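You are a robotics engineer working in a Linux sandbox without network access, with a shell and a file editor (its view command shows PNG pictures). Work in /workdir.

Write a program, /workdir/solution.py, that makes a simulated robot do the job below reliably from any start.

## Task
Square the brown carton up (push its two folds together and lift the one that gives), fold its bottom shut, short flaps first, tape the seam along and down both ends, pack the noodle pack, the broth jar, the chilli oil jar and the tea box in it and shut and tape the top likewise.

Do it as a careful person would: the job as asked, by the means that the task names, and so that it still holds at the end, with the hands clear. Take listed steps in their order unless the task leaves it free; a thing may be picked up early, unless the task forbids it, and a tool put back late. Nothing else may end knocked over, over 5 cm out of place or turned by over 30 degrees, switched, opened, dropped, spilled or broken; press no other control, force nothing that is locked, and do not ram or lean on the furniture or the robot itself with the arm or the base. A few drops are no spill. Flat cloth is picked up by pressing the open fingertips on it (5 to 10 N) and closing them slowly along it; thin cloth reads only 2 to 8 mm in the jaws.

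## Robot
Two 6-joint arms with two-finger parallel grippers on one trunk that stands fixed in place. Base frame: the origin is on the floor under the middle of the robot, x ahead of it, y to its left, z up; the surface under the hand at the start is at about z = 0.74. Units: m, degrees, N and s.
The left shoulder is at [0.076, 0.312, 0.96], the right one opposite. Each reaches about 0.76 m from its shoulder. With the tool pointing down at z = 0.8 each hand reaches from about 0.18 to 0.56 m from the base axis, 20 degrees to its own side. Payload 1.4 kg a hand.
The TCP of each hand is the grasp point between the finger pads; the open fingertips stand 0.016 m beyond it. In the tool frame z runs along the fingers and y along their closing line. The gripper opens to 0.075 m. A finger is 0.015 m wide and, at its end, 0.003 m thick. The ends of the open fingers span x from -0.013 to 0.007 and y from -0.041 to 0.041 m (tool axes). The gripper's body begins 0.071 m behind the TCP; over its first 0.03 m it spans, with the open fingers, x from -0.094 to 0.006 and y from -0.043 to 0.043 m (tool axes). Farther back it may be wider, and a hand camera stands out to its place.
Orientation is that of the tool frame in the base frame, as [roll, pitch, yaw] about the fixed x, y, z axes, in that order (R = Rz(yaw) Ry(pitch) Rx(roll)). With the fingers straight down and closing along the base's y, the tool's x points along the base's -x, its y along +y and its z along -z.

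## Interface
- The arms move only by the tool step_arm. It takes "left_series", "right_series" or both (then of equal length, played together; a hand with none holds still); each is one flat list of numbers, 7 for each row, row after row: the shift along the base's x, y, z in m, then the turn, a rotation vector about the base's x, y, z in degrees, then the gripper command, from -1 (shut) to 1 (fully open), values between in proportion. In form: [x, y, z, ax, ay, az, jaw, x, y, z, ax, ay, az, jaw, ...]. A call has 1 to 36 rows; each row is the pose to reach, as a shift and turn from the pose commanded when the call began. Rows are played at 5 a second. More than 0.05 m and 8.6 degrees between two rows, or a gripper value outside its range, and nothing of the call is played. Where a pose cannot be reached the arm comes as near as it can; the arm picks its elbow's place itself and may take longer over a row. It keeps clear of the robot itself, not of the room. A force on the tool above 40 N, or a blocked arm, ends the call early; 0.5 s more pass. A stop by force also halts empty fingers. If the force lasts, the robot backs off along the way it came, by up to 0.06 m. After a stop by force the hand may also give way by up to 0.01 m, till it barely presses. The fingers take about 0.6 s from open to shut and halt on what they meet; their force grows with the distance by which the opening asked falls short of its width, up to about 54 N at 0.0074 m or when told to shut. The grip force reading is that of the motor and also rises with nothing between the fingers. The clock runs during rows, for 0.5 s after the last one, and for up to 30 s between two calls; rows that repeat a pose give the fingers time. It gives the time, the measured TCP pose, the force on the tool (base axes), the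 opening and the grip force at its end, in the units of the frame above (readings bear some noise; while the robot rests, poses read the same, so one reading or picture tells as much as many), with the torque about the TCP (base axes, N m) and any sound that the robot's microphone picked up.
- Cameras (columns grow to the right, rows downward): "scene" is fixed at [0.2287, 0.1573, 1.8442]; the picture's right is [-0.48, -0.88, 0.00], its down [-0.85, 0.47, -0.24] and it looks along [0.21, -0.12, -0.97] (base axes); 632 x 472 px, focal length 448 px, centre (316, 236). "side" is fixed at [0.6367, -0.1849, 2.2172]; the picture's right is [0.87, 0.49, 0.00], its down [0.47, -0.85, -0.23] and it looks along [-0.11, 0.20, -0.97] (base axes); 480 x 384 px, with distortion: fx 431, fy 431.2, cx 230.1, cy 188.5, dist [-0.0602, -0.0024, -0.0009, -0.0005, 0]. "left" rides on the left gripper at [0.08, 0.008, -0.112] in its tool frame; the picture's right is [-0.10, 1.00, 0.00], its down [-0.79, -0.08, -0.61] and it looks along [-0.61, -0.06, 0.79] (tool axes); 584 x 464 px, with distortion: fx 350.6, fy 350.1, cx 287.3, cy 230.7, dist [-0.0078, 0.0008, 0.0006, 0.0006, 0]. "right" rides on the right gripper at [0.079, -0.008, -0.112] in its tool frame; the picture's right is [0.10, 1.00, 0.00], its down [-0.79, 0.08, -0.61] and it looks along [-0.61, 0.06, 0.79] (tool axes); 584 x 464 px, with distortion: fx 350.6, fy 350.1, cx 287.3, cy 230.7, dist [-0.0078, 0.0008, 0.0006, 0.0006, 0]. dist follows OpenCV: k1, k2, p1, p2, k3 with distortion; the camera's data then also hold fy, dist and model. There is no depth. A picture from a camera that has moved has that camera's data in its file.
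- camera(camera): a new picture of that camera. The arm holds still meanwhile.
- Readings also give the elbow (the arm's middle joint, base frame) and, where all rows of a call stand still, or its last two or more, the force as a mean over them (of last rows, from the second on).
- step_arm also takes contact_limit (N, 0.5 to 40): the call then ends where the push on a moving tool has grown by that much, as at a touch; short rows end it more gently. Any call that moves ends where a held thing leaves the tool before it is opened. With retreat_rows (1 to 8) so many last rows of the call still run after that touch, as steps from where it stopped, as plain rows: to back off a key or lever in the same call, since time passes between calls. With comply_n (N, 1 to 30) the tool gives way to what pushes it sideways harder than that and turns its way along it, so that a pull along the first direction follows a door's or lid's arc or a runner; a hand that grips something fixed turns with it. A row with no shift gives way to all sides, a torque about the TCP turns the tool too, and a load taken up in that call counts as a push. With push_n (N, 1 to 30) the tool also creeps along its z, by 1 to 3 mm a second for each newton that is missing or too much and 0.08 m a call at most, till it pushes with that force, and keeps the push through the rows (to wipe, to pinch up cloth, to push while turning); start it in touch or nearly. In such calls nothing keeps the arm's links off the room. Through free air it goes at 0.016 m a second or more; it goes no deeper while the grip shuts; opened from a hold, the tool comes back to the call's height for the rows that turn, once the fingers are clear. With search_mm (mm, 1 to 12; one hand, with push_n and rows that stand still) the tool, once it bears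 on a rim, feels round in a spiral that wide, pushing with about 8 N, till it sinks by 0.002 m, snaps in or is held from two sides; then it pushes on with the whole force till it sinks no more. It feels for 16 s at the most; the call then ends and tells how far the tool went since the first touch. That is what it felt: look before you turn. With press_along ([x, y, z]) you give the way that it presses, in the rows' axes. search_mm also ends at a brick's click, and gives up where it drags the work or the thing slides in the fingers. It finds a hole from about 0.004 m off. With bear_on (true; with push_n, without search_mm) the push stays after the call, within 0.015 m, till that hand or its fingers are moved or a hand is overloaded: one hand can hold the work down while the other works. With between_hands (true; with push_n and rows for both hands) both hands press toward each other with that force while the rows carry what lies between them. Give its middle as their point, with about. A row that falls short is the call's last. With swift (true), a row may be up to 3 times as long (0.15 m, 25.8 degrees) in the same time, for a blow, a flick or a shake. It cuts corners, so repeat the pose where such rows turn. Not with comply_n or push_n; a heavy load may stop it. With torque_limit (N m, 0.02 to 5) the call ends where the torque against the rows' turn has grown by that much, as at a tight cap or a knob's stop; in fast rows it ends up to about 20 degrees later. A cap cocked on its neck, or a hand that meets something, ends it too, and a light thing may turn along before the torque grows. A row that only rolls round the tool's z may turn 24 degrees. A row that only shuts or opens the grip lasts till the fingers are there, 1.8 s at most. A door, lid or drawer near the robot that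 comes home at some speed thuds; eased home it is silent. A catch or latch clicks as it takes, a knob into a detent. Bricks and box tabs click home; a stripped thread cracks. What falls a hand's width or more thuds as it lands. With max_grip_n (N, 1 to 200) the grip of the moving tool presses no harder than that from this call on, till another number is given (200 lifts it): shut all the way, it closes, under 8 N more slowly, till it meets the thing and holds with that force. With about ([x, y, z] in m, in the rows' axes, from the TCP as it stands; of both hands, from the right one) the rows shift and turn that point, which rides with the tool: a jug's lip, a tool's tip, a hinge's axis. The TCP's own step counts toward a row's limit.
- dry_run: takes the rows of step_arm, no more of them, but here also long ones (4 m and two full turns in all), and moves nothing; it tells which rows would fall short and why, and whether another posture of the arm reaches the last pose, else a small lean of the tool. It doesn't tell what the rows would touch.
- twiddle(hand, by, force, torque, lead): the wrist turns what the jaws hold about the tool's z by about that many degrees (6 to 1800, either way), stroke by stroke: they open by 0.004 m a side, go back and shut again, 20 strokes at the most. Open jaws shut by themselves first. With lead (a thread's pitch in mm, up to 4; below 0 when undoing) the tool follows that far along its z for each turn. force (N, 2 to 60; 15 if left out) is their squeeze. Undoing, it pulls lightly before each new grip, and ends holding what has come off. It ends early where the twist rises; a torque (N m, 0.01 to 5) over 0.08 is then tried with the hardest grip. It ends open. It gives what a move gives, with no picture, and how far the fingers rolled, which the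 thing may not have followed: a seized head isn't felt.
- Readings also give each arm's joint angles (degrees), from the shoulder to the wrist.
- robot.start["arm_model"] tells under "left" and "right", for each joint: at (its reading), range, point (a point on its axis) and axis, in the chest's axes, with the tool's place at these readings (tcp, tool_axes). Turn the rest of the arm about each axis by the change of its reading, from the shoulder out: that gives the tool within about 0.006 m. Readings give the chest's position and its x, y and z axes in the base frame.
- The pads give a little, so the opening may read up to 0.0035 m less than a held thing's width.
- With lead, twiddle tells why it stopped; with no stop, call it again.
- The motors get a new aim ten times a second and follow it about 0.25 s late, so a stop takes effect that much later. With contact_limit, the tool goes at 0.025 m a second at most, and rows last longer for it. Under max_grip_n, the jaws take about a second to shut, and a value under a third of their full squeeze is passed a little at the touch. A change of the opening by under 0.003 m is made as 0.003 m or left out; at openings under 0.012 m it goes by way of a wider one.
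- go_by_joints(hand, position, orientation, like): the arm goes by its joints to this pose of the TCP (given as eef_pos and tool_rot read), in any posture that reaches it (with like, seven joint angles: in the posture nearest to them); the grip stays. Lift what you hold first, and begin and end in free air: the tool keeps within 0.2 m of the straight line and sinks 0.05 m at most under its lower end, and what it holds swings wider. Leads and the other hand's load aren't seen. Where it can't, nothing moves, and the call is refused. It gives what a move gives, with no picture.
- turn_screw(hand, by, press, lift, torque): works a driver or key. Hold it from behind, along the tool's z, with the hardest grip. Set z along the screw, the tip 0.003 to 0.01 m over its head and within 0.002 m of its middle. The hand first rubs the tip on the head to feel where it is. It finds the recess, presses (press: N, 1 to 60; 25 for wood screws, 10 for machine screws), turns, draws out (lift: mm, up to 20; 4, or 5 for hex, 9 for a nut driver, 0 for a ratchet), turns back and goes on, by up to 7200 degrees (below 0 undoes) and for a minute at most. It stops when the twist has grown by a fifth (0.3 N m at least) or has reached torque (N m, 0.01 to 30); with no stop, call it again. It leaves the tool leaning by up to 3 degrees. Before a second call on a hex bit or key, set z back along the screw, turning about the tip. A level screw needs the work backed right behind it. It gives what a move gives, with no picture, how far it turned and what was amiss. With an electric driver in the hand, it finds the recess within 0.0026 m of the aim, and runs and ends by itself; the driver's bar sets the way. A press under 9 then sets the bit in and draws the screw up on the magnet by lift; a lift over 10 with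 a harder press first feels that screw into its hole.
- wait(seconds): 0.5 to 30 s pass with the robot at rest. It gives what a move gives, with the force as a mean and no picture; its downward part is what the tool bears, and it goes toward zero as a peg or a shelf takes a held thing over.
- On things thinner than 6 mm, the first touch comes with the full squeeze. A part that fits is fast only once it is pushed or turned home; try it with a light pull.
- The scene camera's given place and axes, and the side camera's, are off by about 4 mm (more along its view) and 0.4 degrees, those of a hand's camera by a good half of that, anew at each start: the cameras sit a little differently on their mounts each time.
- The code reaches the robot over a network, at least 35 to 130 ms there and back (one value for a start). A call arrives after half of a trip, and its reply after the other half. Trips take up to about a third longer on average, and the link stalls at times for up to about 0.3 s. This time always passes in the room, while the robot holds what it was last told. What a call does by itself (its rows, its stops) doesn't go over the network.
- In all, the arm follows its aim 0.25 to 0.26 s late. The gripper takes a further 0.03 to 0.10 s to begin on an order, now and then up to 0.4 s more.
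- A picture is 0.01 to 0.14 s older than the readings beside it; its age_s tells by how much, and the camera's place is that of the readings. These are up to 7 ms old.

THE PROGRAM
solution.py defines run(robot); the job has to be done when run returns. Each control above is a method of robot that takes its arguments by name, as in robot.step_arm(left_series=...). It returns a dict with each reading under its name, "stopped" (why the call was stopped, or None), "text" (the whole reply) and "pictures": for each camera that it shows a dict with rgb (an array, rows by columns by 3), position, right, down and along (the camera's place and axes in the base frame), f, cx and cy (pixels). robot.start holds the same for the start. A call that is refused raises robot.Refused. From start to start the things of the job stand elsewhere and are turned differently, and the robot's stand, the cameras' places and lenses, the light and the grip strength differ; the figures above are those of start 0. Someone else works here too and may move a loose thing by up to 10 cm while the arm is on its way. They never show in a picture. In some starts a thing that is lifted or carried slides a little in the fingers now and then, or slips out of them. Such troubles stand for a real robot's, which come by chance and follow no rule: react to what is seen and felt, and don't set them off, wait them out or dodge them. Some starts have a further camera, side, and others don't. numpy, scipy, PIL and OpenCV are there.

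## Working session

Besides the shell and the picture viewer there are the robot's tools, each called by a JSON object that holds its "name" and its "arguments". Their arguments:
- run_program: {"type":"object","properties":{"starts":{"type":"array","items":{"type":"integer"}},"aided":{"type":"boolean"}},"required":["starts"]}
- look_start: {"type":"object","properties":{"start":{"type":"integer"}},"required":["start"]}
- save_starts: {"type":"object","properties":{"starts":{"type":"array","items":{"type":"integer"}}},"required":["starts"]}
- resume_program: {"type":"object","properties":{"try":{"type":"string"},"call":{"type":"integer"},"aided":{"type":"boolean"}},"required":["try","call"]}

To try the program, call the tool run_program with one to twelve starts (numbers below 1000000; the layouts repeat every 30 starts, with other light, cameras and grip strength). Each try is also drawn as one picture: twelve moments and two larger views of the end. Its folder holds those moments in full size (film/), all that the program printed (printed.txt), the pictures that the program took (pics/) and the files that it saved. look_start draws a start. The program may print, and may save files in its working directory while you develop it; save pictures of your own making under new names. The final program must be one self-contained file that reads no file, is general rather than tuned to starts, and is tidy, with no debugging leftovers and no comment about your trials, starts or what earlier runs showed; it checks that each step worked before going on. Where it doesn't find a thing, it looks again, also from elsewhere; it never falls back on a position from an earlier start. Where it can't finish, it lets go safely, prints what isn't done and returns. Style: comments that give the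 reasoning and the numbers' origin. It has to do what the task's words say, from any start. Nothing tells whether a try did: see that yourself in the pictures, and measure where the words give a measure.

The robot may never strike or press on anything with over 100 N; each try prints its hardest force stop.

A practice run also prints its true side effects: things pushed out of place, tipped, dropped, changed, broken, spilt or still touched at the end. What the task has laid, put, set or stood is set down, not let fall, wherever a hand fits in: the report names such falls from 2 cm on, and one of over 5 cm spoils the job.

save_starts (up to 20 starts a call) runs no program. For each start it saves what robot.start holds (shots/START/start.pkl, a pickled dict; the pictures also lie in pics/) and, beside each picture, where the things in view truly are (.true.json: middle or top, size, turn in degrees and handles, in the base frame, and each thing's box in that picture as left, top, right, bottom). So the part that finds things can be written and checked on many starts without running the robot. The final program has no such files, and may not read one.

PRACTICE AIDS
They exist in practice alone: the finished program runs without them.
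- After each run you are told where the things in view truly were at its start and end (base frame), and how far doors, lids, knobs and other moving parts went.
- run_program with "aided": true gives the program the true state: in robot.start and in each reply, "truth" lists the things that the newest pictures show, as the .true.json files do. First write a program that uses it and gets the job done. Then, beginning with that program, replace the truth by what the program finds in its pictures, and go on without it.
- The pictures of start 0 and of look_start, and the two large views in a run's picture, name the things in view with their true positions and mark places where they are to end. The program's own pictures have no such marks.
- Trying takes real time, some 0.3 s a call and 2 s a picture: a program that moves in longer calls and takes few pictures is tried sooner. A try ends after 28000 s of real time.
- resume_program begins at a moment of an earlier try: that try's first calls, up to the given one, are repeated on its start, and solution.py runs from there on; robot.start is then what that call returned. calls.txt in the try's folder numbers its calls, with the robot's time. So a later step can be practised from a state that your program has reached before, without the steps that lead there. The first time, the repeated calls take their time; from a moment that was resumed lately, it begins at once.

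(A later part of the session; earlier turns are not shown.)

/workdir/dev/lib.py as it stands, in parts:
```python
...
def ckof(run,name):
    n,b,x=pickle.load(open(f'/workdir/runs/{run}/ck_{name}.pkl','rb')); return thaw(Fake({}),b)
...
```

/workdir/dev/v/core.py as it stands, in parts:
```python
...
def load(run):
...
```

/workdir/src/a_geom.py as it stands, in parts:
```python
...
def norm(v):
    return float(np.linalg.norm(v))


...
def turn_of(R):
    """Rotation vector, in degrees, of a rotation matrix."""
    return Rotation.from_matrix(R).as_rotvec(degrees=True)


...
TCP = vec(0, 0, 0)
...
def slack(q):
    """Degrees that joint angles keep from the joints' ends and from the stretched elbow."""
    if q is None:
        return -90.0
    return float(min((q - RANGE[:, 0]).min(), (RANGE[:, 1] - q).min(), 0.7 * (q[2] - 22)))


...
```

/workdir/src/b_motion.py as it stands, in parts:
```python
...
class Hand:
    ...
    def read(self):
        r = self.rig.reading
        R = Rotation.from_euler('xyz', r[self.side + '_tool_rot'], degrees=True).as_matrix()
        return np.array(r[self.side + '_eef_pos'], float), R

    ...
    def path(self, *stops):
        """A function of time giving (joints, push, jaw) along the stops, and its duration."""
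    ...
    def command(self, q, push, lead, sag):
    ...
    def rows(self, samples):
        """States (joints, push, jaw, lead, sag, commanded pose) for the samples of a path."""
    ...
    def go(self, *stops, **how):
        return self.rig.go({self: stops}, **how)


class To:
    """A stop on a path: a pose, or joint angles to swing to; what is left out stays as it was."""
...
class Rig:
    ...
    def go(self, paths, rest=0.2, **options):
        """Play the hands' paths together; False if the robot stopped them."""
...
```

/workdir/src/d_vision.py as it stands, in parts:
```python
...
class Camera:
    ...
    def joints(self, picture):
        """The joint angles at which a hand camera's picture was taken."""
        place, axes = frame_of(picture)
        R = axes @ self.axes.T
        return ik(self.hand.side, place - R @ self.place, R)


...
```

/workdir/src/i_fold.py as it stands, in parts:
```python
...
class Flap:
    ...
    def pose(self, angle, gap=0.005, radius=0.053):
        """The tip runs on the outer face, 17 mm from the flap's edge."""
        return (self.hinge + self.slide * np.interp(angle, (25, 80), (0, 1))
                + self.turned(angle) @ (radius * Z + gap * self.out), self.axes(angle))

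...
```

```bash
cd /workdir && cat src/e_plan.py && cat dev/lib.py
```

```text
# ---------------------------------------------------------------- keeping clear


class Solid:
    """A convex obstacle."""

    def __init__(self, corners):
        self.planes = np.unique(np.round(ConvexHull(corners).equations, 6), axis=0)
        self.low, self.high = corners.min(0), corners.max(0)

    def gap(self, points, radii):
        return float((self.heights(points).max(1) - radii).min())

    def heights(self, points):
        return points @ self.planes[:, :3].T + self.planes[:, 3]

    def hides(self, points, eye):
        """For each point, whether the line from it to an eye passes through the solid."""
        here, there = self.heights(points), self.heights(eye)
        cuts = here / (here - there + 1e-12)
        return np.where(here > there, cuts, 0).max(-1).clip(0) < np.where(here < there, cuts, 1).min(-1)


# The robot's own stand, pole and shoulders, which it refuses to come near.
STAND = [Solid(part) for part in (block((-0.3, 0.17), (-0.45, 0.45), (0.6, 0.865)), drum(-0.04, 0, (0.8, 2), 0.09),
                                  drum(0.06, 0.3, (0.8, 1.02), 0.13), drum(0.06, -0.3, (0.8, 1.02), 0.13))]
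HAND_DOTS = {}


def body(hand, q, width):
    """Balls that cover the arm from the elbow on, the hand, and what it holds."""
    step = int(round(width / 0.005))
    if step not in HAND_DOTS:
        HAND_DOTS[step] = dots(gripper(step * 0.005), 0.02)
    points = HAND_DOTS[step]
    if hand.held:
        points = np.vstack([points, placed([hand.held.dots], *hand.held.grip)[0]])
    p, R = hand.pose(q)
    centres, radii = limbs(hand.side, q + hand.error[:6])
    return np.vstack([centres[6:], p + points @ R.T]), np.r_[radii[6:], np.zeros(len(points))]


class Room:
    """What one arm has to keep clear of."""

    # From things and from the other arm; and from the table enough to pass over a packet or a
    # jar, in case someone has moved one.
    MARGIN = vec(0.02, 0.05, 0.085)

    def __init__(self, hand, parts, other, sides, back):
        # Beyond the things stands the leaflet, leaning back, and there may be walls at the sides.
        bounds = [np.vstack([block((back, 1.5), (-1, 1), (TABLE,)), block((back + 0.12, 1.5), (-1, 1), (1.04,))]),
                  block((-1, 2), (-2, sides[0]), (0, 2)), block((-1, 2), (sides[1], 2), (0, 2))]
        self.hand, self.solids = hand, STAND + [Solid(p) for p in bounds + parts]
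        self.margin = np.r_[np.full(len(self.solids), self.MARGIN[0]), self.MARGIN[1],
                            0.03 if hand.held else self.MARGIN[2]]                  # a load goes low
        self.other = None if other is None else body(other, other.q, other.width)

    def all_gaps(self, q, width):
        """Clearances from each solid, from the other arm and from the table, up to 0.1 m."""
        points, radii = body(self.hand, q, width)
        low, high = points.min(0) - 0.1, points.max(0) + 0.1
        things = [s.gap(points, radii) if (s.low < high).all() and (s.high > low).all() else 0.1 for s in self.solids]
        arm = 0.1
        if self.other and abs(np.median(self.other[0][:, 1]) - np.median(points[:, 1])) < 0.6:
            arm = (cdist(points[::2], self.other[0][::2]) - radii[::2, None] - self.other[1][::2]).min()
        return np.minimum(np.r_[things, arm, (points[:, 2] - radii).min() - TABLE], 0.1)

    def gaps(self, q, width):
        """Clearances from the nearest solid, from the other arm and from the table."""
        gaps = self.all_gaps(q, width)
        return np.r_[gaps[:-2].min(), gaps[-2:]]

    def route(self, start, goal, width):
        """The shortest clear route by way of poses near the straight one, else by scattered ones, or None."""
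        hand, ends = self.hand, [(q, self.all_gaps(q, width)) for q in (start, goal)]

        @functools.cache
        def clear(a, b, care):
            """Whether a swing keeps a share of the margins; near the ends, as much as these have."""
            steps = np.linspace(a, b, int(stride(vec(*a), vec(*b)) / 0.025) + 2)[:0:-1]
            for q in (q for first in range(4) for q in steps[first::4]):
                need = np.minimum.reduce([care * self.margin] + [gaps + 0.1 * care * stride(q, end) for end, gaps in ends])
                if (self.all_gaps(q, width) < need - 0.004).any():
                    return False
            return True

        def ways_out(q):
            p, R = hand.pose(q)
            side = hand.sign * Y
            shifts = [0.06 * Z, 0.13 * Z, 0.22 * Z, -0.07 * R[:, 2], 0.1 * (Z - R[:, 2]), 0.08 * (Z + side),
                      0.08 * (Z - side), 0.1 * Z - 0.18 * side, 0.08 * (Z - X), 0.16 * Z + 0.1 * (side - X)]
            found = [hand.solve(p + shift, R) for shift in shifts]
            # Where the tool cannot keep its direction, the shoulder alone lifts it.
            found += [q - vec(0, 15, 0, 0, 0, 0), q - vec(0, 25, 10, 0, 0, 0)]
            return [[]] + [[w] for w in found if slack(w) > 3 and w[2] > BENT - 6]

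        def shortest(middles, care):
            routes = [[start] + a + b + c + [goal] for a, b, c in itertools.product(outs, middles, ins)]
            routes.sort(key=lambda r: sum(stride(a, b) + 0.03 for a, b in zip(r, r[1:])))
            return next((r[1:] for r in routes if all(clear(tuple(a), tuple(b), care) for a, b in zip(r, r[1:]))), None)

        def scattered():
            tried = (start + goal) / 2 + np.random.default_rng(0).normal(size=(600, 6)) * (20 + abs(goal - start) / 4)
            return [[q] for q in tried
                    if slack(q) > 3 and q[2] > BENT and (self.all_gaps(q, width) > self.margin).all()][:60]
        outs, near, ins = ways_out(start), ways_out((start + goal) / 2) + [[resting(hand)]], ways_out(goal)
        return shortest(near, 1) or shortest(near, 0.5) or shortest(scattered(), 0.5)


def stride(a, b):
    """About how far the hand goes between two sets of joint angles (each with its lever in m)."""
    return norm(np.radians(b - a) * vec(0.4, 0.4, 0.35, 0.25, 0.18, 0.12))


def resting(hand):
    """Joint angles with the hand raised and aside, out of the cameras' way."""
    return ik(hand.side, vec(0.3, 0.39 * hand.sign, 1.03), Rz(20 * hand.sign) @ Ry(-10) @ DOWN)


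def viewpoints(room, target, distances, count, rng):
    """Joint angles, clear of everything, from which the hand's camera sees a point from above."""
    hand, found = room.hand, []
    # The fingers leave the view free from 4 to 37 degrees off their own direction.
    sight = tool(vec(-sind(22), 0, cosd(22)), X)
    for _ in range(60 * count):
        ray = unit(np.r_[rng.normal(size=2) * 0.6, -1])
        R = tool(ray, rng.normal(size=3)) @ sight.T
        q = hand.solve(target - rng.uniform(*distances) * ray - R @ vec(0.08, 0, -0.112), R)
        if ray[2] < -0.6 and slack(q) > 8 and (room.gaps(q, hand.width) >= Room.MARGIN + 0.01).all():
            found.append(q)
            if len(found) == count:
                break
    return found


import glob,pickle,json,sys,time
for _f in sorted(glob.glob('/workdir/src/[a-z]_*.py')): exec(compile(open(_f).read(),_f,'exec'))
np.set_printoptions(precision=3, suppress=True, linewidth=200)
class Fake:
    def __init__(s,start): s.start=start
def shot(s):
    d=pickle.load(open(f'/workdir/shots/{s}/start.pkl','rb')); T={}
    for f in glob.glob(f'/workdir/shots/{s}/pics/*.true.json'):
        for t in json.load(open(f))['things']: T[t['name']]=t
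    return d,T
def draw(v,rgb,things=(),k=1,reach=.004):
    im=cv2.resize((255*(rgb[:,:,::-1]/255.)**.7).astype(np.uint8),None,fx=k,fy=k,interpolation=cv2.INTER_CUBIC); h=cv2.resize(v.hidden,None,fx=k,fy=k,interpolation=0)>0; im[h]=im[h]*.7+(70,0,0)
    for t in things:
        for p in v.outline(t)[1]: cv2.circle(im,tuple(np.round((p+.5)*k-.5).astype(int).tolist()),1,(0,255,0),-1)
        for p in v.match(t,t.state,reach)[1]: im[int((p[1]+.5)*k),int((p[0]+.5)*k)]=(0,0,255)
    return im
def sheet(ims,c,name='m'):
    H=max(i.shape[0] for i in ims);W=max(i.shape[1] for i in ims)
    ims=[np.pad(i,((0,H-i.shape[0]),(0,W-i.shape[1]),(0,0))) for i in ims]
    while len(ims)%c: ims.append(ims[0]*0)
    cv2.imwrite(f'/workdir/dev/img/{name}.png',np.vstack([np.hstack(ims[i:i+c]) for i in range(0,len(ims),c)]))
_d=open('/workdir/src/dev.py').read(); exec(_d[_d.index('def freeze'):_d.index('def checkpoint')])
def logof(run): return pickle.load(open(glob.glob(f'/workdir/runs/{run}')[0]+'/log.pkl','rb'))
def ckof(run,name):
    n,b,x=pickle.load(open(f'/workdir/runs/{run}/ck_{name}.pkl','rb')); return thaw(Fake({}),b)
def replay(run,n,cal=None):
    """scene as it was when picture n was taken, the view, the rgb and the truth"""
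    e=[e for k,name,a,e in logof(run) if k==n][0]; f=glob.glob(f'/workdir/runs/{run}/c{n:04d}_*.jpg')[0]; name=f.split('_')[-1][:-4]
    sc=thaw(Fake({}),e['scene']); rgb=cv2.imread(f)[:,:,::-1]
    if cal:
        for k,c in sc.cameras.items(): c.error[:]=cal.cameras[k].error; c.white=cal.cameras[k].white
    c=sc.cameras[name]; v=View(c,sc.hands,c.joints(e['cam']) if c.hand else None).develop(rgb)
    return sc,v,rgb,{t['name']:t for t in e.get('truth',[])}
def pics(run): return [k for k,name,a,e in logof(run) if name=='camera']
def crop(v,im,t,r,K,size=230):
    r=int(v.scale(t.centre)*r); c=v.pixels(t.centre).astype(int)
    return cv2.resize(np.pad(im,((r*K,r*K),(r*K,r*K),(0,0)))[c[1]*K:(c[1]+2*r)*K,c[0]*K:(c[0]+2*r)*K],(size,size),interpolation=cv2.INTER_AREA)
```

```bash
cd /workdir && cat src/f_scene.py
```

```text
# ---------------------------------------------------------------- the scene


class Scene:
    """The things on the table, the cameras that find them, and the arms' ways between them."""

    def __init__(self, robot):
        self.rig = Rig(robot)
        self.hands = self.left, self.right = self.rig.hands
        self.cameras = {name: Camera(name, picture, getattr(self.rig, name, None))
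                        for name, picture in robot.start['pictures'].items()}
        self.fixed = [c for c in self.cameras.values() if not c.hand]
        self.carton, self.gun = Carton(), tape_gun()
        self.goods = [packet('noodle pack', (0.115, 0.05, 0.042), 'cream', 180, 0.8),
                      jar('broth jar', 0.052, 0.066, 'brown', 'gold', 1.2),
                      jar('chilli oil jar', 0.044, 0.058, 'red', 'black', 0.9),
                      packet('tea box', (0.048, 0.048, 0.06), 'green', 90, 0.5)]
        self.known = []             # the things whose place is known
        self.sides = [-0.55, 0.55]  # no wall is nearer than the robot's stand needs
        self.caution = 0.015        # what the arms keep from there besides their margins
        self.rng = np.random.default_rng(0)

    def parts(self, *but):
        return [p for t in self.known if t not in but and t.grip is None for p in t.parts()]

    def other(self, hand):
        return self.right if hand is self.left else self.left

    def room(self, hand, *but, alone=False, back=0.66):
        sides = self.sides + vec(1, -1) * self.caution
        return Room(hand, self.parts(*but), None if alone else self.other(hand), sides, back)

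    def out_of_reach(self, what):
        """The error for when no move can be planned; the next plan may come nearer to the sides."""
        self.caution = max(0.0, self.caution - 0.0075)
        return Lost(f'{what} is out of reach')

    def note(self, thing, state):
        """Take in where a thing was found. The table reaches on beyond it."""
        thing.state = state
        self.known += [] if thing in self.known else [thing]
        y = np.vstack(thing.parts())[:, 1]
        self.sides = [min(self.sides[0], y.min() - 0.07), max(self.sides[1], y.max() + 0.07)]

    # ---- travelling

    def travel(self, goals, jaw=None, but=(), **options):
        """Swing hands through free air to joint angles, together if they keep to their sides."""
        def stops(hand, route):
            widths = [] if jaw is None else [To(jaw=jaw, time=0.2)]
            # The arm cuts corners, so it halts at each.
            speed = 0.16 if hand.held else 0.22
            return widths + [s for q in route for s in (To(q=q, speed=speed, spin=60), To(q=q, time=0.2))]

        def plan(hand, alone=False):
            width = max(hand.width, 0 if jaw is None else (jaw + 1) * 0.0375)
            return self.room(hand, *but, alone=alone, **options).route(hand.q, goals[hand], width)

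        def inmost(hand, route):
            swept = [q for a, b in zip([hand.q] + route, route) for q in np.linspace(a, b, 5)]
            return min((hand.sign * p[:, 1] - r).min() for p, r in (body(hand, q, hand.width) for q in swept))
        for _ in range(len(goals) + 2):
            routes = {h: plan(h, True) for h in goals} if len(goals) == 2 else {}
            if not routes or None in routes.values() or sum(inmost(h, r) for h, r in routes.items()) < 0.05:
                routes = next(({h: r} for h, r in ((h, plan(h)) for h in goals) if r), None)
            if not routes:
                raise Stuck(f'there is no clear way for the {next(iter(goals)).side} arm')
            starts = {h: h.q for h in routes}
            done = self.rig.go({h: stops(h, r) for h, r in routes.items()})
            if any(h.held and not h.holds for h in routes):
                raise Slipped
            if done:
                goals = {h: q for h, q in goals.items() if h not in routes}
            elif self.rig.reading['stopped']:
                self.rig.go({h: [To(q=h.q + (q - h.q) * min(1, 0.04 / (stride(q, h.q) + 1e-6)))] for h, q in starts.items()})
            if not goals:
                return
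        raise Stuck('something is in the way of an arm')

    def reach(self, poses, **options):
        """Bring hands' working points to poses through free air."""
        self.travel({h: h.joints(*pose) for h, pose in poses.items()}, **options)
        self.rig.settle(*poses)

    def rest(self, *hands, **options):
        self.travel({h: resting(h) for h in hands or self.hands}, **options)

    # ---- looking

    def shoot(self, camera, thing=None):
        picture = self.rig.robot.camera(camera=camera.name)['pictures'][camera.name]
        view = View(camera, self.hands, camera.joints(picture) if camera.hand else None)
        view.hide(self.parts())
        view.develop(picture['rgb'])
        view.hide(self.parts(thing))
        return view

    def glance(self, thing, count=2):
        """Pictures from the cameras that should show the most of a thing's outline."""
        shares = {}
        for camera in self.cameras.values():
            view = View(camera, self.hands)
            view.hide(self.parts(thing))
            shares[camera] = view.worth(thing)
        best = sorted(shares, key=shares.get, reverse=True)[:count]
        return [self.shoot(c, thing) for c in best if c is best[0] or shares[c] > 0.3 * shares[best[0]]]

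    def peek(self, hand, target, thing, distances, merit=None):
        """A picture of a place from a hand's camera that is brought there, or None."""
        options = viewpoints(self.room(hand), target, distances, 60 if merit else 12, self.rng)
        camera = self.cameras[hand.side]
        for q in sorted(options, key=lambda q: stride(q, hand.q) - (merit(View(camera, self.hands, q)) if merit else 0))[:4]:
            try:
                self.travel({hand: q})
            except Stuck:
                continue
            return self.shoot(camera, thing)
        return None

    def sight(self, rows, share):
        """Colours and their names at rows of points on or in the carton, for the rows that show from above.

        If no camera shows a share of them, the hands make way, and then they go and look.
        """
        solids, middle = [Solid(part) for part in self.carton.parts()], rows.mean((0, 1))

        def seen(view):
            return np.array([unit(view.eye - middle)[2] > 0.6 and all(map(view.shows, row))
                             and not any(s.hides(row, view.eye).any() for s in solids) for row in rows])

        def merit(view):
            return 9 * seen(view).mean() + unit(view.eye - middle)[2]
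        for again in (False, True):
            if again:
                self.rest()
            best = max((View(camera, self.hands) for camera in self.cameras.values()), key=merit)
            if seen(best).mean() >= share:
                view = self.shoot(best.camera, self.carton)
                break
        else:
            for hand in 2 * self.hands:
                view = self.peek(hand, middle, self.carton, (0.28, 0.42), merit)
                self.rest(hand)
                if view and seen(view).any():
                    break
            else:
                raise Stuck('no camera shows the carton from above')
        columns, lines = np.moveaxis(np.round(view.pixels(rows[seen(view)])).astype(int), -1, 0)
        note('sight', view.camera.name, seen(view).mean())
        return cv2.blur(view.colour, (3, 3))[lines, columns], view.names[lines, columns]

    def follow(self, thing, views, spread):
        """The best fit at a thing's last place or within the 10 cm that someone may move it."""
        fit = Fit(thing, views, thing.state, spread)
        if fit.good and fit.support > 0.8:
            return fit
        yaws = thing.yaw + np.arange(-45, 46, 7.5) if thing.sweep else [0]
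        score, state = search(thing, views, thing.state, 0.13, yaws)
        moved = Fit(thing, views, state, spread)
        return moved if score > 0.2 and moved.good and (moved.count > fit.count or not fit.good) else fit

    def discover(self, thing, views):
        """The best fit of a thing anywhere on the table, or None."""
        best, merit = None, 0.15
        for view in views:
            view.hide(self.parts(thing))
        for place, rest in itertools.product(blobs(thing, views, 5), thing.rests):
            if len(thing.rests) > 1:
                thing.lay(rest)
            state = np.r_[1000 * place, 0 if thing.state is None else thing.state[2:]]
            centre = thing.pose(state)[0]
            near = sorted((v for v in views if v.shows(centre)), key=lambda v: -v.worth(thing, state))[:3]
            if not near:
                continue
            _, state = search(thing, near, state, 0.02 + 0.4 * thing.size[0], np.arange(0, thing.sweep or 1, 15))
            score, state = search(thing, near, state, 0.03, state[2] + np.arange(-10, 11, 5) * bool(thing.sweep))
            if score > merit:
                fit = Fit(thing, near, state, thing.spread)
                if fit.good and score * fit.support > merit:
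                    best, merit, lying = fit, score * fit.support, rest
        if best and len(thing.rests) > 1:
            thing.lay(lying)
        return best

    def locate(self, thing, spread=None, free=()):
        """See where a thing is now; if need be, the free hands go and look. Gives the fit."""
        spread = thing.spread if spread is None else spread
        views = self.glance(thing)
        for attempt in range(6):
            fit = self.follow(thing, views, spread)
            # A small part of its outline may be taken for the wrong edges.
            if fit.good and (not free or attempt > 1 or sum(v.outline(thing, fit.state)[2] for v in views) > 0.55):
                thing.state = fit.state
                return fit
            if not free or attempt == 5:
                break
            if attempt == 0:
                self.rest(*free)
                views = self.glance(thing)
                continue
            hand = sorted(free, key=lambda h: -h.sign * thing.centre[1])[(attempt - 1) // 2 % len(free)]
            view = self.peek(hand, thing.centre, thing, (0.26 + thing.size[0] / 2, 0.45), lambda v: v.outline(thing)[2])
            self.rest(hand)
            views = ([view] if view else []) + [self.shoot(c, thing) for c in self.fixed]
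        raise Lost(f'the {thing.name} is not to be seen')

    def find(self, things, views, free):
        """Look for things all over the table: in given views, then with the free hands' cameras."""
        places = [vec(x, y, TABLE) for x, y in ((0.5, -0.38), (0.5, 0.33), (0.48, 0), (0.68, -0.2),
                                                (0.68, 0.2), (0.33, -0.3), (0.33, 0.3), (0.55, -0.5))]
        self.known = [t for t in self.known if t not in things]
        for looks in range(12):
            glimpsed = []
            for thing in things:
                fit = thing not in self.known and self.discover(thing, views)
                # A small part of an outline fits other headings too, so it is worth a closer look,
                # and so is what may have toppled.
                if fit and (fit.seen > 0.5 and looks + 1 >= len(thing.rests) or looks > 3 or thing is self.carton):
                    self.note(thing, fit.state)
                elif fit:
                    glimpsed.append(thing.pose(fit.state)[0])
            missing = [t.name for t in things if t not in self.known]
            if not missing:
                return
            if not places:
                break
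            place = min(glimpsed or places, key=lambda p: sum(v.shows(p) for v in views))
            places = [p for p in places if p is not place]
            view = self.peek(max(free, key=lambda h: h.sign * place[1]), place, None, (0.35, 0.5))
            views = views + [self.shoot(c) for c in self.fixed[:1]] + ([view] if view else [])
        raise Stuck('not found: ' + ', '.join(missing))

    def fit_held(self, hand, cameras, spread):
        """The state of a held thing as some cameras see it; None if they are unsure."""
        carried, hand.held = Carried(hand), None            # or the views would leave it out
        fit = Fit(carried, [self.shoot(c) for c in cameras], np.zeros(6), spread, sag=0)
        hand.held = carried.thing
        note('gauge', fit.state, round(fit.support, 2), fit.count, fit.doubt)
        return fit.state if fit.good else None

    def gauge(self, hand):
        """How far a thing seems to be from its known grip, to the hand's own camera."""
        return self.fit_held(hand, [self.cameras[hand.side]], vec(3, 1.5, 6, 0, 0, 0))

    def misplacement(self, hand):
        """How far a held thing is from where it is thought to be; under a load the arms err by up to 1 cm."""
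        state = self.fit_held(hand, self.fixed, vec(0, 0, 0, 8, 8, 4))
        return np.zeros(3) if state is None else state[3:] / 1000

    def regauge(self, hand):
        """Whether a thing has slipped since it was gripped; against that look, the camera's errors cancel."""
        before, now = hand.held.gauged, self.gauge(hand)
        if before is None or now is None or abs(now[2] - before[2]) < 1.5:
            return False
        hand.held.grip = Carried(hand).grip(now - before)
        return True

    def review(self):
        """See whether someone has moved any of the loose things that are in view."""
        views = [self.shoot(c) for c in self.fixed]
        for thing in (t for t in self.known if t is not self.carton):
            for view in views:
                view.hide(self.parts(thing))
            if max(view.outline(thing)[2] for view in views) > 0.6:
                fit = self.follow(thing, views, thing.spread)
                if fit.good and norm(fit.state[:2] - thing.state[:2]) > 10:
                    thing.state = fit.state

    def survey(self):
        """Find the flat carton, calibrate arms and cameras on it, then find the other things."""
        carton = self.carton
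        self.rest(jaw=1)
        for _ in range(3):
            views = [self.shoot(c) for c in self.fixed]
            self.find([carton], views, self.hands)
            self.orient(views)
            for thing in [self.gun] + self.goods:       # known things are left out of its outline
                fit = thing not in self.known and self.discover(thing, views)
                if fit:
                    self.note(thing, fit.state)
            for view in views:
                view.hide(self.parts(carton))
            before = Fit(carton, views, carton.state, carton.spread)
            for hand in self.hands:
                views += self.circle(hand)
            after = self.follow(carton, [self.shoot(c, carton) for c in self.fixed], carton.spread)
            if before.good and norm(after.state[:3] - before.state[:3]) > 4:
                continue                                # someone moved it meanwhile
            shares = calibrate(carton, views)
            if np.median(shares) > 0.6:
                self.orient(views)
                self.find([self.gun] + self.goods, views + [self.shoot(c) for c in self.fixed], self.hands)
                return
        raise Stuck('the cameras do not agree on where the carton is')

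    def circle(self, hand, count=8):
        """Pictures of the carton from arm postures that differ as much as they can."""
        options = np.array(viewpoints(self.room(hand), self.carton.centre, (0.3, 0.5), 150, self.rng))
        chosen, views = [hand.q], []
        for _ in range(count):
            apart = cdist(options / options.std(0), np.array(chosen) / options.std(0)).min(1)
            chosen.append(options[apart.argmax()])
        chosen = chosen[1:]
        while chosen:
            q = chosen.pop(int(np.argmin([stride(q, hand.q) for q in chosen])))
            try:
                self.travel({hand: q})
            except Stuck:
                continue
            views.append(self.shoot(self.cameras[hand.side], self.carton))
        self.rest(hand)
        return views

    def orient(self, views):
        """The flat carton's outline fits either way round; the dark slots between its flaps tell."""
        def darkness(state):
            p, R = self.carton.pose(state)
            # The upper layer is a short wall and then a long one; its slots lie between them.
            slots = block(((SHORT - LONG) / 2,), np.r_[-0.105:-0.05:12j, 0.05:0.105:12j], (CARD,))
            depths = []
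            for view in views:
                at = view.pixels(p + (slots[:, None] + np.linspace(-0.016, 0.016, 17)[:, None] * X) @ R.T)
                columns, rows = np.moveaxis(np.round(at[view.inside(at).all(1)]).astype(int), -1, 0)
                light = view.colour[rows, columns, 2][(view.hidden[rows, columns] == 0).all(1)]
                depths += list(np.median(light, 1) - light.min(1))
            return np.mean(depths) if depths else 0
        self.carton.state = max((self.carton.state + np.r_[0, 0, a, np.zeros(9)] for a in (0, 180)), key=darkness)
        self.carton.state[2] = wrap(self.carton.yaw + 90) - 90
```

```bash
cd /workdir && cat runs/106_start225/pics/466_right.json; echo; ls runs/106_start225; sed -n 60,196p src/a_geom.py
```

```text
{"position": [0.5277, -0.0811, 0.8556], "right": [-0.5444, 0.8367, -0.0596], "down": [-0.0253, 0.0547, 0.9982], "along": [0.8384, 0.545, -0.0086], "f": 350.6, "cx": 287.3, "cy": 230.7, "fy": 350.1, "dist": [-0.0078, 0.0008, 0.0006, 0.0006, 0], "model": "radial", "age_s": 0.109}
calls.txt
film
film.png
pics
printed.txt
solution.py

def Rz(a):
    c, s = np.cos(np.radians(a)), np.sin(np.radians(a))
    return np.array([[c, -s, 0], [s, c, 0], [0, 0, 1]])


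def sind(a):
    return np.sin(np.radians(a))


def cosd(a):
    return np.cos(np.radians(a))


def heading(v):
    return float(np.degrees(np.arctan2(v[1], v[0])))


def wrap(a, period=360):
    return (a + period / 2) % period - period / 2


def compose(a, b):
    return a[0] + a[1] @ b[0], a[1] @ b[1]


def inverse(a):
    return -a[1].T @ a[0], a[1].T


def tool(fingers, camera):
    """Tool axes with the fingers along one vector and the camera's side toward another."""
    z = unit(fingers)
    x = unit(np.asarray(camera, float) - np.dot(camera, z) * z)
    return np.column_stack([x, cross(z, x), z])


DOWN = tool(-Z, -X)

# ---------------------------------------------------------------- the arm

# Link lengths and ranges as robot.start['arm_model'] gives them, without its fixed third joint.
RANGE = vec([-148, 173], [-88, 118], [2, 175], [-88, 88], [2, 178], [-118, 118])
# Paths keep 2 degrees from the joints' ends, and the elbow from stretching out (13.8 degrees).
LIMITS = (np.maximum(RANGE[:, 0] + 2, vec(-180, -180, 24, -180, -180, -180)), RANGE[:, 1] - 2)
BENT = 38                           # with a straighter elbow, its friction may read as 40 N
UPPER, FORE, FORE_RISE, WRIST = 0.264, 0.245, 0.06, 0.074
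HAND = vec(0.044, 0, 0.1663)        # the TCP from the wrist's centre, tool axes
TIP = vec(0, 0, 0.016)              # the fingertips from the TCP
TCP = vec(0, 0, 0)
# The joints act as springs (N m/rad: reported force over the lag behind the command) and
# stick by dry friction (degrees of lag with which a joint comes to rest in free air).
SPRING = vec(80, 80, 80, 10, 10, 10)
STICK = vec(0.3, 1.0, 0.75, 0.65, 0.7, 0.55)


def mount(side):
    return vec(0.06, 0.3 * SIDE[side], 0.96)


def links(side, q):
    """A point on each joint's axis, the axes, and the TCP's place and axes."""
    s = SIDE[side]
    R = Rz(-s * q[0])
    across = R[:, 1]
    shoulder = mount(side) + 0.02 * R[:, 0]
    R = R @ Ry(q[1])
    elbow = shoulder + UPPER * R[:, 2]
    R = R @ Ry(q[2] - 90)
    wrist = elbow + R @ (FORE, 0, FORE_RISE)
    R = R @ Ry(q[3])
    centre, yaw_axis = wrist + WRIST * R[:, 0], s * R[:, 2]
    R = R @ Rz(s * (q[4] - 90)) @ Rx(-s * q[5]) @ Ry(90)
    points = np.array([mount(side), shoulder, elbow, wrist, centre, centre])
    axes = np.array([-s * Z, across, across, across, yaw_axis, -s * R[:, 2]])
    return points, axes, centre + R @ HAND, R


def fk(side, q):
    return links(side, q)[2:]


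def ik(side, p, R):
    """Joint angles for a TCP pose (elbow up), or None beyond the arm's length."""
    s = SIDE[side]
    centre = p - R @ HAND - mount(side)
    swing = heading(centre)
    M = Rz(-swing) @ R @ Ry(-90)
    pitch = np.degrees(np.arctan2(-M[2, 0], M[0, 0]))
    yaw = np.degrees(np.arcsin(np.clip(M[1, 0], -1, 1)))
    roll = np.degrees(np.arctan2(-M[1, 2], M[1, 1]))
    r = np.hypot(centre[0], centre[1]) - 0.02 - WRIST * cosd(pitch)
    z = centre[2] + WRIST * sind(pitch)
    fore = np.hypot(FORE, FORE_RISE)
    c = (r * r + z * z - UPPER ** 2 - fore ** 2) / (2 * UPPER * fore)
    if abs(c) > 1:
        return None
    bend = np.arccos(c)
    q2 = np.degrees(np.arctan2(r, z) - np.arctan2(fore * np.sin(bend), UPPER + fore * c))
    q3 = np.degrees(bend + np.arctan2(FORE_RISE, FORE))
    return vec(-s * swing, q2, q3, wrap(pitch - q2 - q3 + 90), 90 + s * yaw, -s * roll)


def slack(q):
    """Degrees that joint angles keep from the joints' ends and from the stretched elbow."""
    if q is None:
        return -90.0
    return float(min((q - RANGE[:, 0]).min(), (RANGE[:, 1] - q).min(), 0.7 * (q[2] - 22)))


def jacobian(side, q, point):
    """How a point of the tool moves with each joint (m/rad)."""
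    points, axes, p, R = links(side, q)
    return np.cross(axes, p + R @ point - points).T

# How far an arm may be off its readings (one standard deviation): the joints' zeros (degrees),
# the shoulder's place (mm) and tilt, the camera's place (mm) and tilt, and the wrist's flex.
ARM_SPREAD = vec(0.7, 0.7, 0.7, 3, 3, 3, 10, 4, 4, 0.5, 0.5, 0.5, 3, 3, 3, 0.3, 0.3, 0.3, 0.7)
FLEX = 0.7                          # degrees for each N m on a wrist joint that no encoder sees
HAND_WEIGHT = (7.0, vec(-0.04, 0, -0.11))


def joint_error(side, q, error, load):
    """True joint angles less the read ones."""
    points, axes, p, R = links(side, q)
    lever = sum(weight * (p + R @ where - points[3:]) for weight, where in (HAND_WEIGHT, load))
    torque = lever[:, 0] * axes[3:, 1] - lever[:, 1] * axes[3:, 0]
    return error[:6] + np.concatenate([(0, 0, 0), (FLEX + error[18]) * torque])


def true_pose(side, q, error, load):
    """Where the TCP really is at read joint angles."""
    p, R = fk(side, q + joint_error(side, q, error, load))
    tilt = turn(error[9:12])
    return mount(side) + error[6:9] / 1000 + tilt @ (p - mount(side)), tilt @ R
```

View /workdir/runs/106_start225/pics/466_right.png

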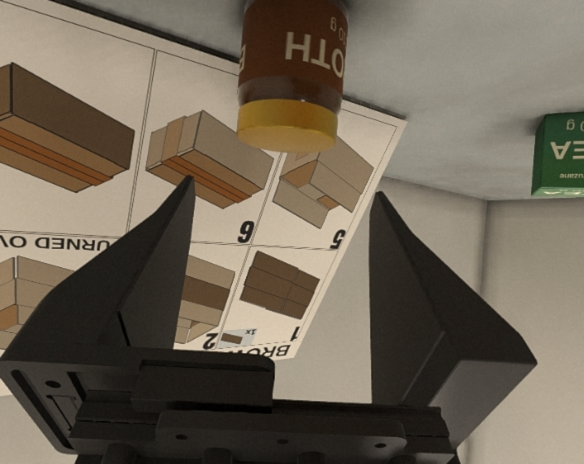

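```bash
cd /workdir && cat > /tmp/t1.py <<'E'
exec(open('/workdir/dev/lib.py').read())
sc=ckof('107_start225','upright'); h=sc.right
pic=json.load(open('/workdir/runs/106_start225/pics/466_right.json'))
q=sc.cameras['right'].joints(pic); print(q, slack(q))
h.q=q; h.point=TCP
p,R=h.pose(q); print(p,R[:,2])
h.q=h.joints(p+0.05*R[:,2],R); print(h.q, norm(turn_of(h.R@R.T)))
for i in range(3):
    R0=h.R; h.q=h.joints(h.aim,h.R); print(h.q, norm(turn_of(h.R@R0.T)))
print([ (t.name,t.centre) for t in sc.known])
E
python3 /tmp/t1.py; cat src/j_tape.py
```

```text
[25.913 59.868 58.063 10.334 86.457 -1.512] 25.244202830821372
[ 0.646 -0.007  0.844] [ 0.68   0.393 -0.619]
[26.2   75.395 35.761 14.983 86.746 -1.256] 2.0993429081016735
[26.203 74.714 37.457 13.495 86.763 -1.237] 0.4693366369710595
[26.204 74.554 37.861 13.133 86.768 -1.233] 0.11761594477247503
[26.204 74.513 37.964 13.04  86.769 -1.231] 0.030261533469345608
[('carton', array([ 0.353, -0.002,  0.787])), ('tape gun', array([ 0.42 , -0.46 ,  0.769])), ('noodle pack', array([0.3  , 0.44 , 0.761])), ('broth jar', array([0.676, 0.012, 0.773])), ('chilli oil jar', array([ 0.6  , -0.38 ,  0.769])), ('tea box', array([0.643, 0.276, 0.77 ]))]


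# ---------------------------------------------------------------- taping

# With the camera toward the gun's nose the wrist has slack all along the seam.
TAPING_GRASP = Grasp(HANDLE, tool(Ry(-15) @ -Z, X), 0.022)


def hold_shut(scene, lid):
    """The left hand comes down astride the long flaps' edges; whether it has pressed both shut."""
    left = scene.left
    left.point = TIP
    scene.reach({left: (lid.at(0.04, 0, 0.085), leaning(lid.along, 40))}, jaw=opening(0.06))
    left.go(To(lid.at(0.04, 0, 0.04), speed=0.05), To(lid.at(0.04, 0, 0.025), push=-9 * Z, jaw=opening(0.044)),
            To(lid.at(0.04, 0, 0.008), push=-16 * Z, jaw=opening(0.032), speed=0.04), rest=0.6)
    nshow('astride',left); note(cstate())
    return norm(cross(left.at - left.aim, lid.along)) < 0.013       # along the seam they may slide


class Taping:
    """One pass of the gun: up the right end, along the seam and down the left end.

    The tape rips audibly as it comes off the roll, and snaps when the roller gets 8 cm from where
    it last stuck. It sticks only on shut flaps, and within 15 mm of the seam.
    """

    WALL, TOP = HALF[1] + 0.013, 0.017          # for the roller's middle; it is 22 mm thick

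    def __init__(self, scene):
        self.scene, self.hand, self.lid = scene, scene.right, Lid(scene.carton)
        self.aside = 0                          # how far the arm errs across the seam
        self.holds = False                      # whether tape has got onto the flaps
        # The top's tape goes down to the bottom's, at half the wall's height. Pressed on, the roller
        # ends 7 mm under its aim at the first end and 3 mm over it at the second.
        self.low = (-0.029, -0.041) if scene.carton.posture == 'upright' else (-0.05, -0.055)

    @property
    def position(self):
        return (self.hand.at - self.lid.middle) @ self.lid.along

    @property
    def height(self):
        return self.hand.at[2] - self.lid.middle[2]

    def axes(self, lean):
        nose, across = -cosd(lean) * Z - sind(lean) * self.lid.along, self.lid.across
        return np.column_stack([nose, cross(nose, across), -across]) @ self.scene.gun.grip[1].T

    def to(self, s, z, push=0 * Z, speed=0.035, time=None):
        # The handle leans ahead more and more, so that the roller leads at the second end too,
        # and on the flaps the arm trails more and more toward the robot.
        share = np.interp(s, (-0.06, 0.09), (0, 1))
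        across = 0.004 * share * (z > 0) - 0.001 - self.aside
        return To(self.lid.at(s, across, z), self.axes(60 * share), push, speed=speed, time=time)

    def roll(self, *stops, rips=0, may_snap=False):
        done, heard = self.hand.go(*stops), self.scene.rig.heard
        note(f"{(a:=self.hand.at-self.lid.middle)@self.lid.along*1e3:.0f},{a@self.lid.across*1e3:.0f},{a[2]*1e3:.0f} F{self.hand.force@self.lid.along:.1f},{self.hand.force[2]:.1f}" + ' R' * heard.count(' rip') + ' SNAP' * ('snap' in heard), gunerr(), cstate().split('shear')[-1])
        if not self.hand.holds:
            raise Slipped
        return done and (may_snap or 'snap' not in heard) and heard.count(' rip') >= rips

    def approach(self):
        """Bring the roller near the right end, and see where it truly is."""
        scene, hand = self.scene, self.hand
        for again in (False, True):
            hand.point = compose(scene.gun.grip, (ROLLER, np.eye(3)))[0]
            stop = self.to(-self.WALL - 0.025, self.low[0])
            scene.reach({hand: (stop.p, stop.R)})
            if again or not scene.regauge(hand):        # a slip of 5 degrees makes 15 mm
                break
        self.aside = scene.misplacement(hand) @ self.lid.across
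        note(gunerr(), f'aside {1000*self.aside:.1f}')

    def descend(self, far):
        """Take the roller over the far edge and down the wall; pressed on too early, it would roll back."""
        to, roll, push = self.to, self.roll, -5 * self.lid.along
        # The tape's drag and the wrist's friction leave it up to 12 mm short, so the aim goes on by that much.
        s, z = far + 0.01, -0.006
        for _ in range(3):
            if not roll(to(s, self.TOP + 0.006)):
                return False
            if self.position > far + 0.002:
                break
            s += far + 0.007 - self.position
        for _ in range(3):
            if not roll(to(s, z)):
                return False
            if self.height < -0.002:
                break
            z -= self.height + 0.007
        if not roll(to(far, z, push, time=0.8)) or self.position < far - 0.01:
            return False
        return roll(to(self.position, self.low[1] + z + 0.006, push), rips=1, may_snap=True) and self.height < -0.025

    def lay(self):
        """Roll the tape on and cut it. The roller would jump at the corners, so it is lifted round them."""
        to, roll, wall, top, low = self.to, self.roll, self.WALL, self.TOP, self.low
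        left, lid, along = self.scene.left, self.lid, self.lid.along
        if not roll(to(-wall, low[0]), to(-wall, low[0], 5.5 * along, time=1), may_snap=True):
            return False
        first = self.position
        if not roll(to(first, 0.001, 5.5 * along), rips=1, may_snap=True):
            return False
        self.holds = True
        if not roll(to(first - 0.002, 0.001, time=0.6), to(first - 0.006, top + 0.019), to(first + 0.027, top + 0.017),
                    to(first + 0.027, top, -7 * Z, time=1.2), to(-0.055, top, -7 * Z), rips=1):
            return False
        # The tape now holds the flaps, and the left hand only has to keep the carton from sliding.
        aside = lid.at(0.01, 0.054, 0.006)
        left.go(To(push=0 * Z), To(left.aim + 0.03 * Z, speed=0.06),
                To(aside + 0.03 * Z, tool(-Z - 0.89 * lid.across - 0.63 * along, along) @ Rz(10), jaw=-1),
                To(aside, speed=0.05), To(push=-18 * Z))
        stroke = [to(s, top, -7 * Z, speed=0.04) for s in np.linspace(-0.03, 0.1, 6)]
        if not roll(*stroke, to(0.1, top + 0.004, time=0.6), rips=3):
            return False
        # The first end, as it was felt, tells where the second is to the arm.
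        if not self.descend(np.clip(first + 2 * wall, wall - 0.008, wall + 0.008)):
            return False
        # Tipping the handle back brings the blade onto the tape.
        for lean in (50, 42, 34, 26):
            if not roll(To(R=self.axes(lean), spin=20)):
                break
        note('cut', 'snap' in self.scene.rig.heard)
        return True

    def run(self):
        """Whether the pass went well. The hands leave the carton in any case."""
        scene, lid, (left, right) = self.scene, self.lid, self.scene.hands
        try:
            self.approach()
            done = hold_shut(scene, lid) and self.lay()
        finally:
            back_off(scene, {right: 0.025 * unit(level(right.at - lid.middle)) + 0.01 * Z})
            back_off(scene, {left: 0.05 * Z + 0.02 * lid.across})
            scene.rest(left)
        right.go(To(level(right.aim, max(right.aim[2], lid.middle[2] + 0.05))))
        if done:
            lid.expect(90, lid.along, -lid.along, lid.across, -lid.across)
        return done


def tape(scene):
    """Tape the upper seam, and lay the gun down."""
    carton, gun, (left, right), passes = scene.carton, scene.gun, scene.hands, []

    def step():
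        bring(scene, TAPE_AT, TAPE_YAW)
        scene.rest(left)
        if not take(scene, right, gun, [TAPING_GRASP], vec(0.36, -0.36), [Solid(drum(*TAPE_AT[:2], (0.6, 0.9), 0.32))]):
            return False
        watch(scene)
        in_place = norm(level(carton.centre - TAPE_AT)) < 0.045
        passes.append(Taping(scene))
        done = in_place and passes[-1].run()
        put_aside(scene, right, vec(0.42, -0.45), gun.taken[:carton.posture == 'upright'])
        if in_place and not any(taping.holds for taping in passes):
            fold_longs(scene)       # the tape has not stuck, so they did not shut
            return False
        watch(scene)
        share = taped_share(scene)
        note('taped', done, share, cstate())
        return done and share > 0.7
    retrying(scene, right, gun, step)


def put_back(scene):
    """Lay the gun where it was first taken from."""
    gun, right = scene.gun, scene.right
    home = p, R = gun.taken[0]
    back = beyond(gun, home)
    # At the edge of reach, a little off will do.
    goals = [(p + shift * unit(level(mount('right') - p)), Rz(yaw) @ R) for shift in (0, 0.012, 0.024) for yaw in (0, -8, 8)]

    def at_home():
        return norm(gun.centre - p) < 0.035 and abs(wrap(gun.yaw - heading(R[:, 0]))) < 18

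    def step():
        if at_home():
            scene.locate(gun, free=[right])
            if at_home():
                return True
        if not fits(scene, gun, home):
            bring(scene, FOLD_AT + 0.04 * Y, 90)
            scene.rest(scene.left)
        room = scene.room(right, gun, back=back)
        wanted = [grasp for grasp in grasps(gun) if easiest(room, goals, grasp)[0]]
        plan = plan_move(scene, right, gun, goals, back) or wanted and plan_staging(scene, right, gun, wanted, p[:2], ())
        if not plan:
            raise scene.out_of_reach('the place of the tape gun')
        carry_out(scene, right, gun, plan)
        scene.rest(right)
        return False
    retrying(scene, right, gun, step)
```

```bash
cd /workdir && cat > /tmp/t1.py <<'E'
exec(open('/workdir/dev/lib.py').read())
sc=ckof('107_start225','upright'); h=sc.right
pic=json.load(open('/workdir/runs/106_start225/pics/466_right.json'))
q=sc.cameras['right'].joints(pic)
rng=np.random.default_rng(0); bad=0
sc.rig.play=lambda rows,**k: len(list(rows.values())[0])
for i in range(150):
    h.q=q+rng.normal(size=6)*.5; h.point=TCP; h.lead=rng.uniform(-3,3,6)*(i%2); h.push=np.zeros(3); h.sag=np.zeros(6); h.cmd=h.command(h.q,h.push,h.lead,h.sag)
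    p,R=h.pose(h.q); p=p+0.05*R[:,2]+rng.normal(size=3)*.005
    t=time.process_time()
    stops=(To(p - 0.04 * R[:, 2], R, jaw=1), To(p - 0.02 * R[:, 2], speed=0.08), To(p, speed=0.04))
    try: n=h.go(*stops)
    except Stuck as e:
        bad+=1; print(i,e,round(time.process_time()-t,2),h.lead)
        if bad<3:
            f,T=h.path(*stops)
            for t in np.linspace(0,T,40): print(round(t,3),f(t)[0])
    else:
        if n>9: print(i,'rows',n)
print(bad)
E
python3 /tmp/t1.py | head -120
```

```text
33 a path is too abrupt for the arm 0.35 [-1.429 -2.927 -0.102 -1.904  2.83   2.386]
0.0 [25.325 59.511 57.891 11.014 86.458 -1.908]
0.024 [25.237 59.845 57.369 11.205 86.389 -1.962]
0.049 [25.15  60.183 56.84  11.4   86.321 -2.017]
0.073 [25.063 60.524 56.303 11.599 86.253 -2.071]
0.097 [24.977 60.869 55.758 11.802 86.185 -2.125]
0.122 [24.891 61.217 55.206 12.01  86.118 -2.179]
0.146 [24.805 61.569 54.644 12.222 86.051 -2.233]
0.171 [24.719 61.926 54.074 12.439 85.984 -2.287]
0.195 [24.634 62.286 53.495 12.662 85.917 -2.34 ]
0.219 [24.627 62.834 52.673 12.937 85.911 -2.345]
0.244 [24.64  63.44  51.767 13.236 85.922 -2.337]
0.268 [24.653 64.056 50.838 13.549 85.932 -2.328]
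0.292 [24.666 64.684 49.882 13.875 85.942 -2.32 ]
0.317 [24.679 65.325 48.899 14.217 85.952 -2.312]
0.341 [24.692 65.98  47.886 14.575 85.962 -2.304]
0.365 [24.704 66.65  46.84  14.95  85.972 -2.296]
0.39 [24.717 67.337 45.758 15.345 85.982 -2.288]
0.414 [24.73  68.042 44.636 15.761 85.992 -2.28 ]
0.438 [24.742 68.768 43.47  16.2   86.002 -2.272]
0.463 [24.752 69.318 42.58  16.541 86.009 -2.266]
0.487 [24.758 69.698 41.959 16.78  86.014 -2.262]
0.512 [24.764 70.086 41.324 17.028 86.019 -2.259]
0.536 [24.77  70.481 40.673 17.283 86.024 -2.255]
0.56 [24.777 70.884 40.006 17.547 86.029 -2.251]
0.585 [24.783 71.296 39.321 17.82  86.033 -2.247]
0.609 [24.789 71.716 38.617 18.104 86.038 -2.243]
0.633 [24.795 72.113 37.975 18.323 86.044 -2.238]
0.658 [24.802 72.316 37.804 18.132 86.055 -2.227]
0.682 [24.809 72.521 37.634 17.941 86.066 -2.215]
0.706 [24.817 72.726 37.463 17.747 86.076 -2.204]
0.731 [24.824 72.931 37.292 17.552 86.087 -2.193]
0.755 [24.831 73.137 37.121 17.356 86.098 -2.181]
0.779 [24.838 73.343 36.949 17.157 86.109 -2.17 ]
0.804 [24.845 73.551 36.777 16.957 86.121 -2.158]
0.828 [24.852 73.758 36.605 16.756 86.132 -2.147]
0.853 [24.859 73.967 36.433 16.552 86.143 -2.136]
0.877 [24.866 74.176 36.261 16.347 86.154 -2.124]
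0.901 [24.873 74.385 36.088 16.141 86.166 -2.113]
0.926 [24.88  74.596 35.915 15.932 86.177 -2.101]
0.95 [24.887 74.807 35.742 15.722 86.189 -2.09 ]
87 a path is too abrupt for the arm 1.35 [-2.471 -2.687 -1.664 -2.5   -2.096 -2.25 ]
0.0 [25.847 60.203 58.473 10.696 87.584 -0.93 ]
0.024 [25.901 60.974 57.159 11.238 87.625 -0.895]
0.049 [25.954 61.764 55.804 11.802 87.667 -0.862]
0.073 [26.007 62.575 54.404 12.389 87.707 -0.828]
0.097 [26.059 63.409 52.955 13.004 87.748 -0.794]
0.122 [26.111 64.268 51.451 13.647 87.788 -0.761]
0.146 [26.162 65.157 49.885 14.323 87.827 -0.729]
0.171 [26.213 66.079 48.249 15.036 87.867 -0.696]
0.195 [26.264 67.039 46.533 15.791 87.906 -0.664]
0.219 [26.279 67.793 45.3   16.27  87.918 -0.654]
0.244 [26.285 68.503 44.173 16.686 87.923 -0.65 ]
0.268 [26.291 69.234 43.002 17.127 87.927 -0.646]
0.292 [26.297 69.989 41.779 17.595 87.932 -0.642]
0.317 [26.303 70.771 40.499 18.093 87.937 -0.638]
0.341 [26.309 71.585 39.152 18.626 87.941 -0.635]
0.365 [26.315 72.349 37.938 19.015 87.947 -0.63 ]
0.39 [26.322 72.752 37.605 18.634 87.957 -0.619]
0.414 [26.329 73.158 37.271 18.248 87.967 -0.608]
0.438 [26.336 73.566 36.936 17.854 87.978 -0.597]
0.463 [26.341 73.868 36.689 17.561 87.985 -0.589]
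0.487 [26.344 74.074 36.521 17.359 87.991 -0.583]
0.512 [26.348 74.28  36.353 17.156 87.996 -0.578]
0.536 [26.351 74.487 36.184 16.951 88.001 -0.572]
0.56 [26.354 74.695 36.016 16.745 88.007 -0.567]
0.585 [26.358 74.903 35.847 16.537 88.012 -0.561]
0.609 [26.361 75.112 35.677 16.326 88.018 -0.556]
0.633 [26.365 75.321 35.508 16.115 88.023 -0.55 ]
0.658 [26.368 75.532 35.338 15.901 88.029 -0.544]
0.682 [26.372 75.742 35.168 15.685 88.034 -0.539]
0.706 [26.375 75.954 34.997 15.468 88.04  -0.533]
0.731 [26.378 76.167 34.827 15.249 88.046 -0.528]
0.755 [26.382 76.38  34.655 15.028 88.052 -0.522]
0.779 [26.385 76.594 34.484 14.804 88.057 -0.517]
0.804 [26.389 76.809 34.312 14.579 88.063 -0.511]
0.828 [26.392 77.024 34.14  14.352 88.069 -0.506]
0.853 [26.396 77.241 33.967 14.123 88.075 -0.5  ]
0.877 [26.399 77.458 33.794 13.891 88.081 -0.495]
0.901 [26.402 77.676 33.62  13.658 88.087 -0.489]
0.926 [26.406 77.895 33.446 13.423 88.093 -0.483]
0.95 [26.409 78.116 33.272 13.185 88.099 -0.478]
137 rows 12
2
```

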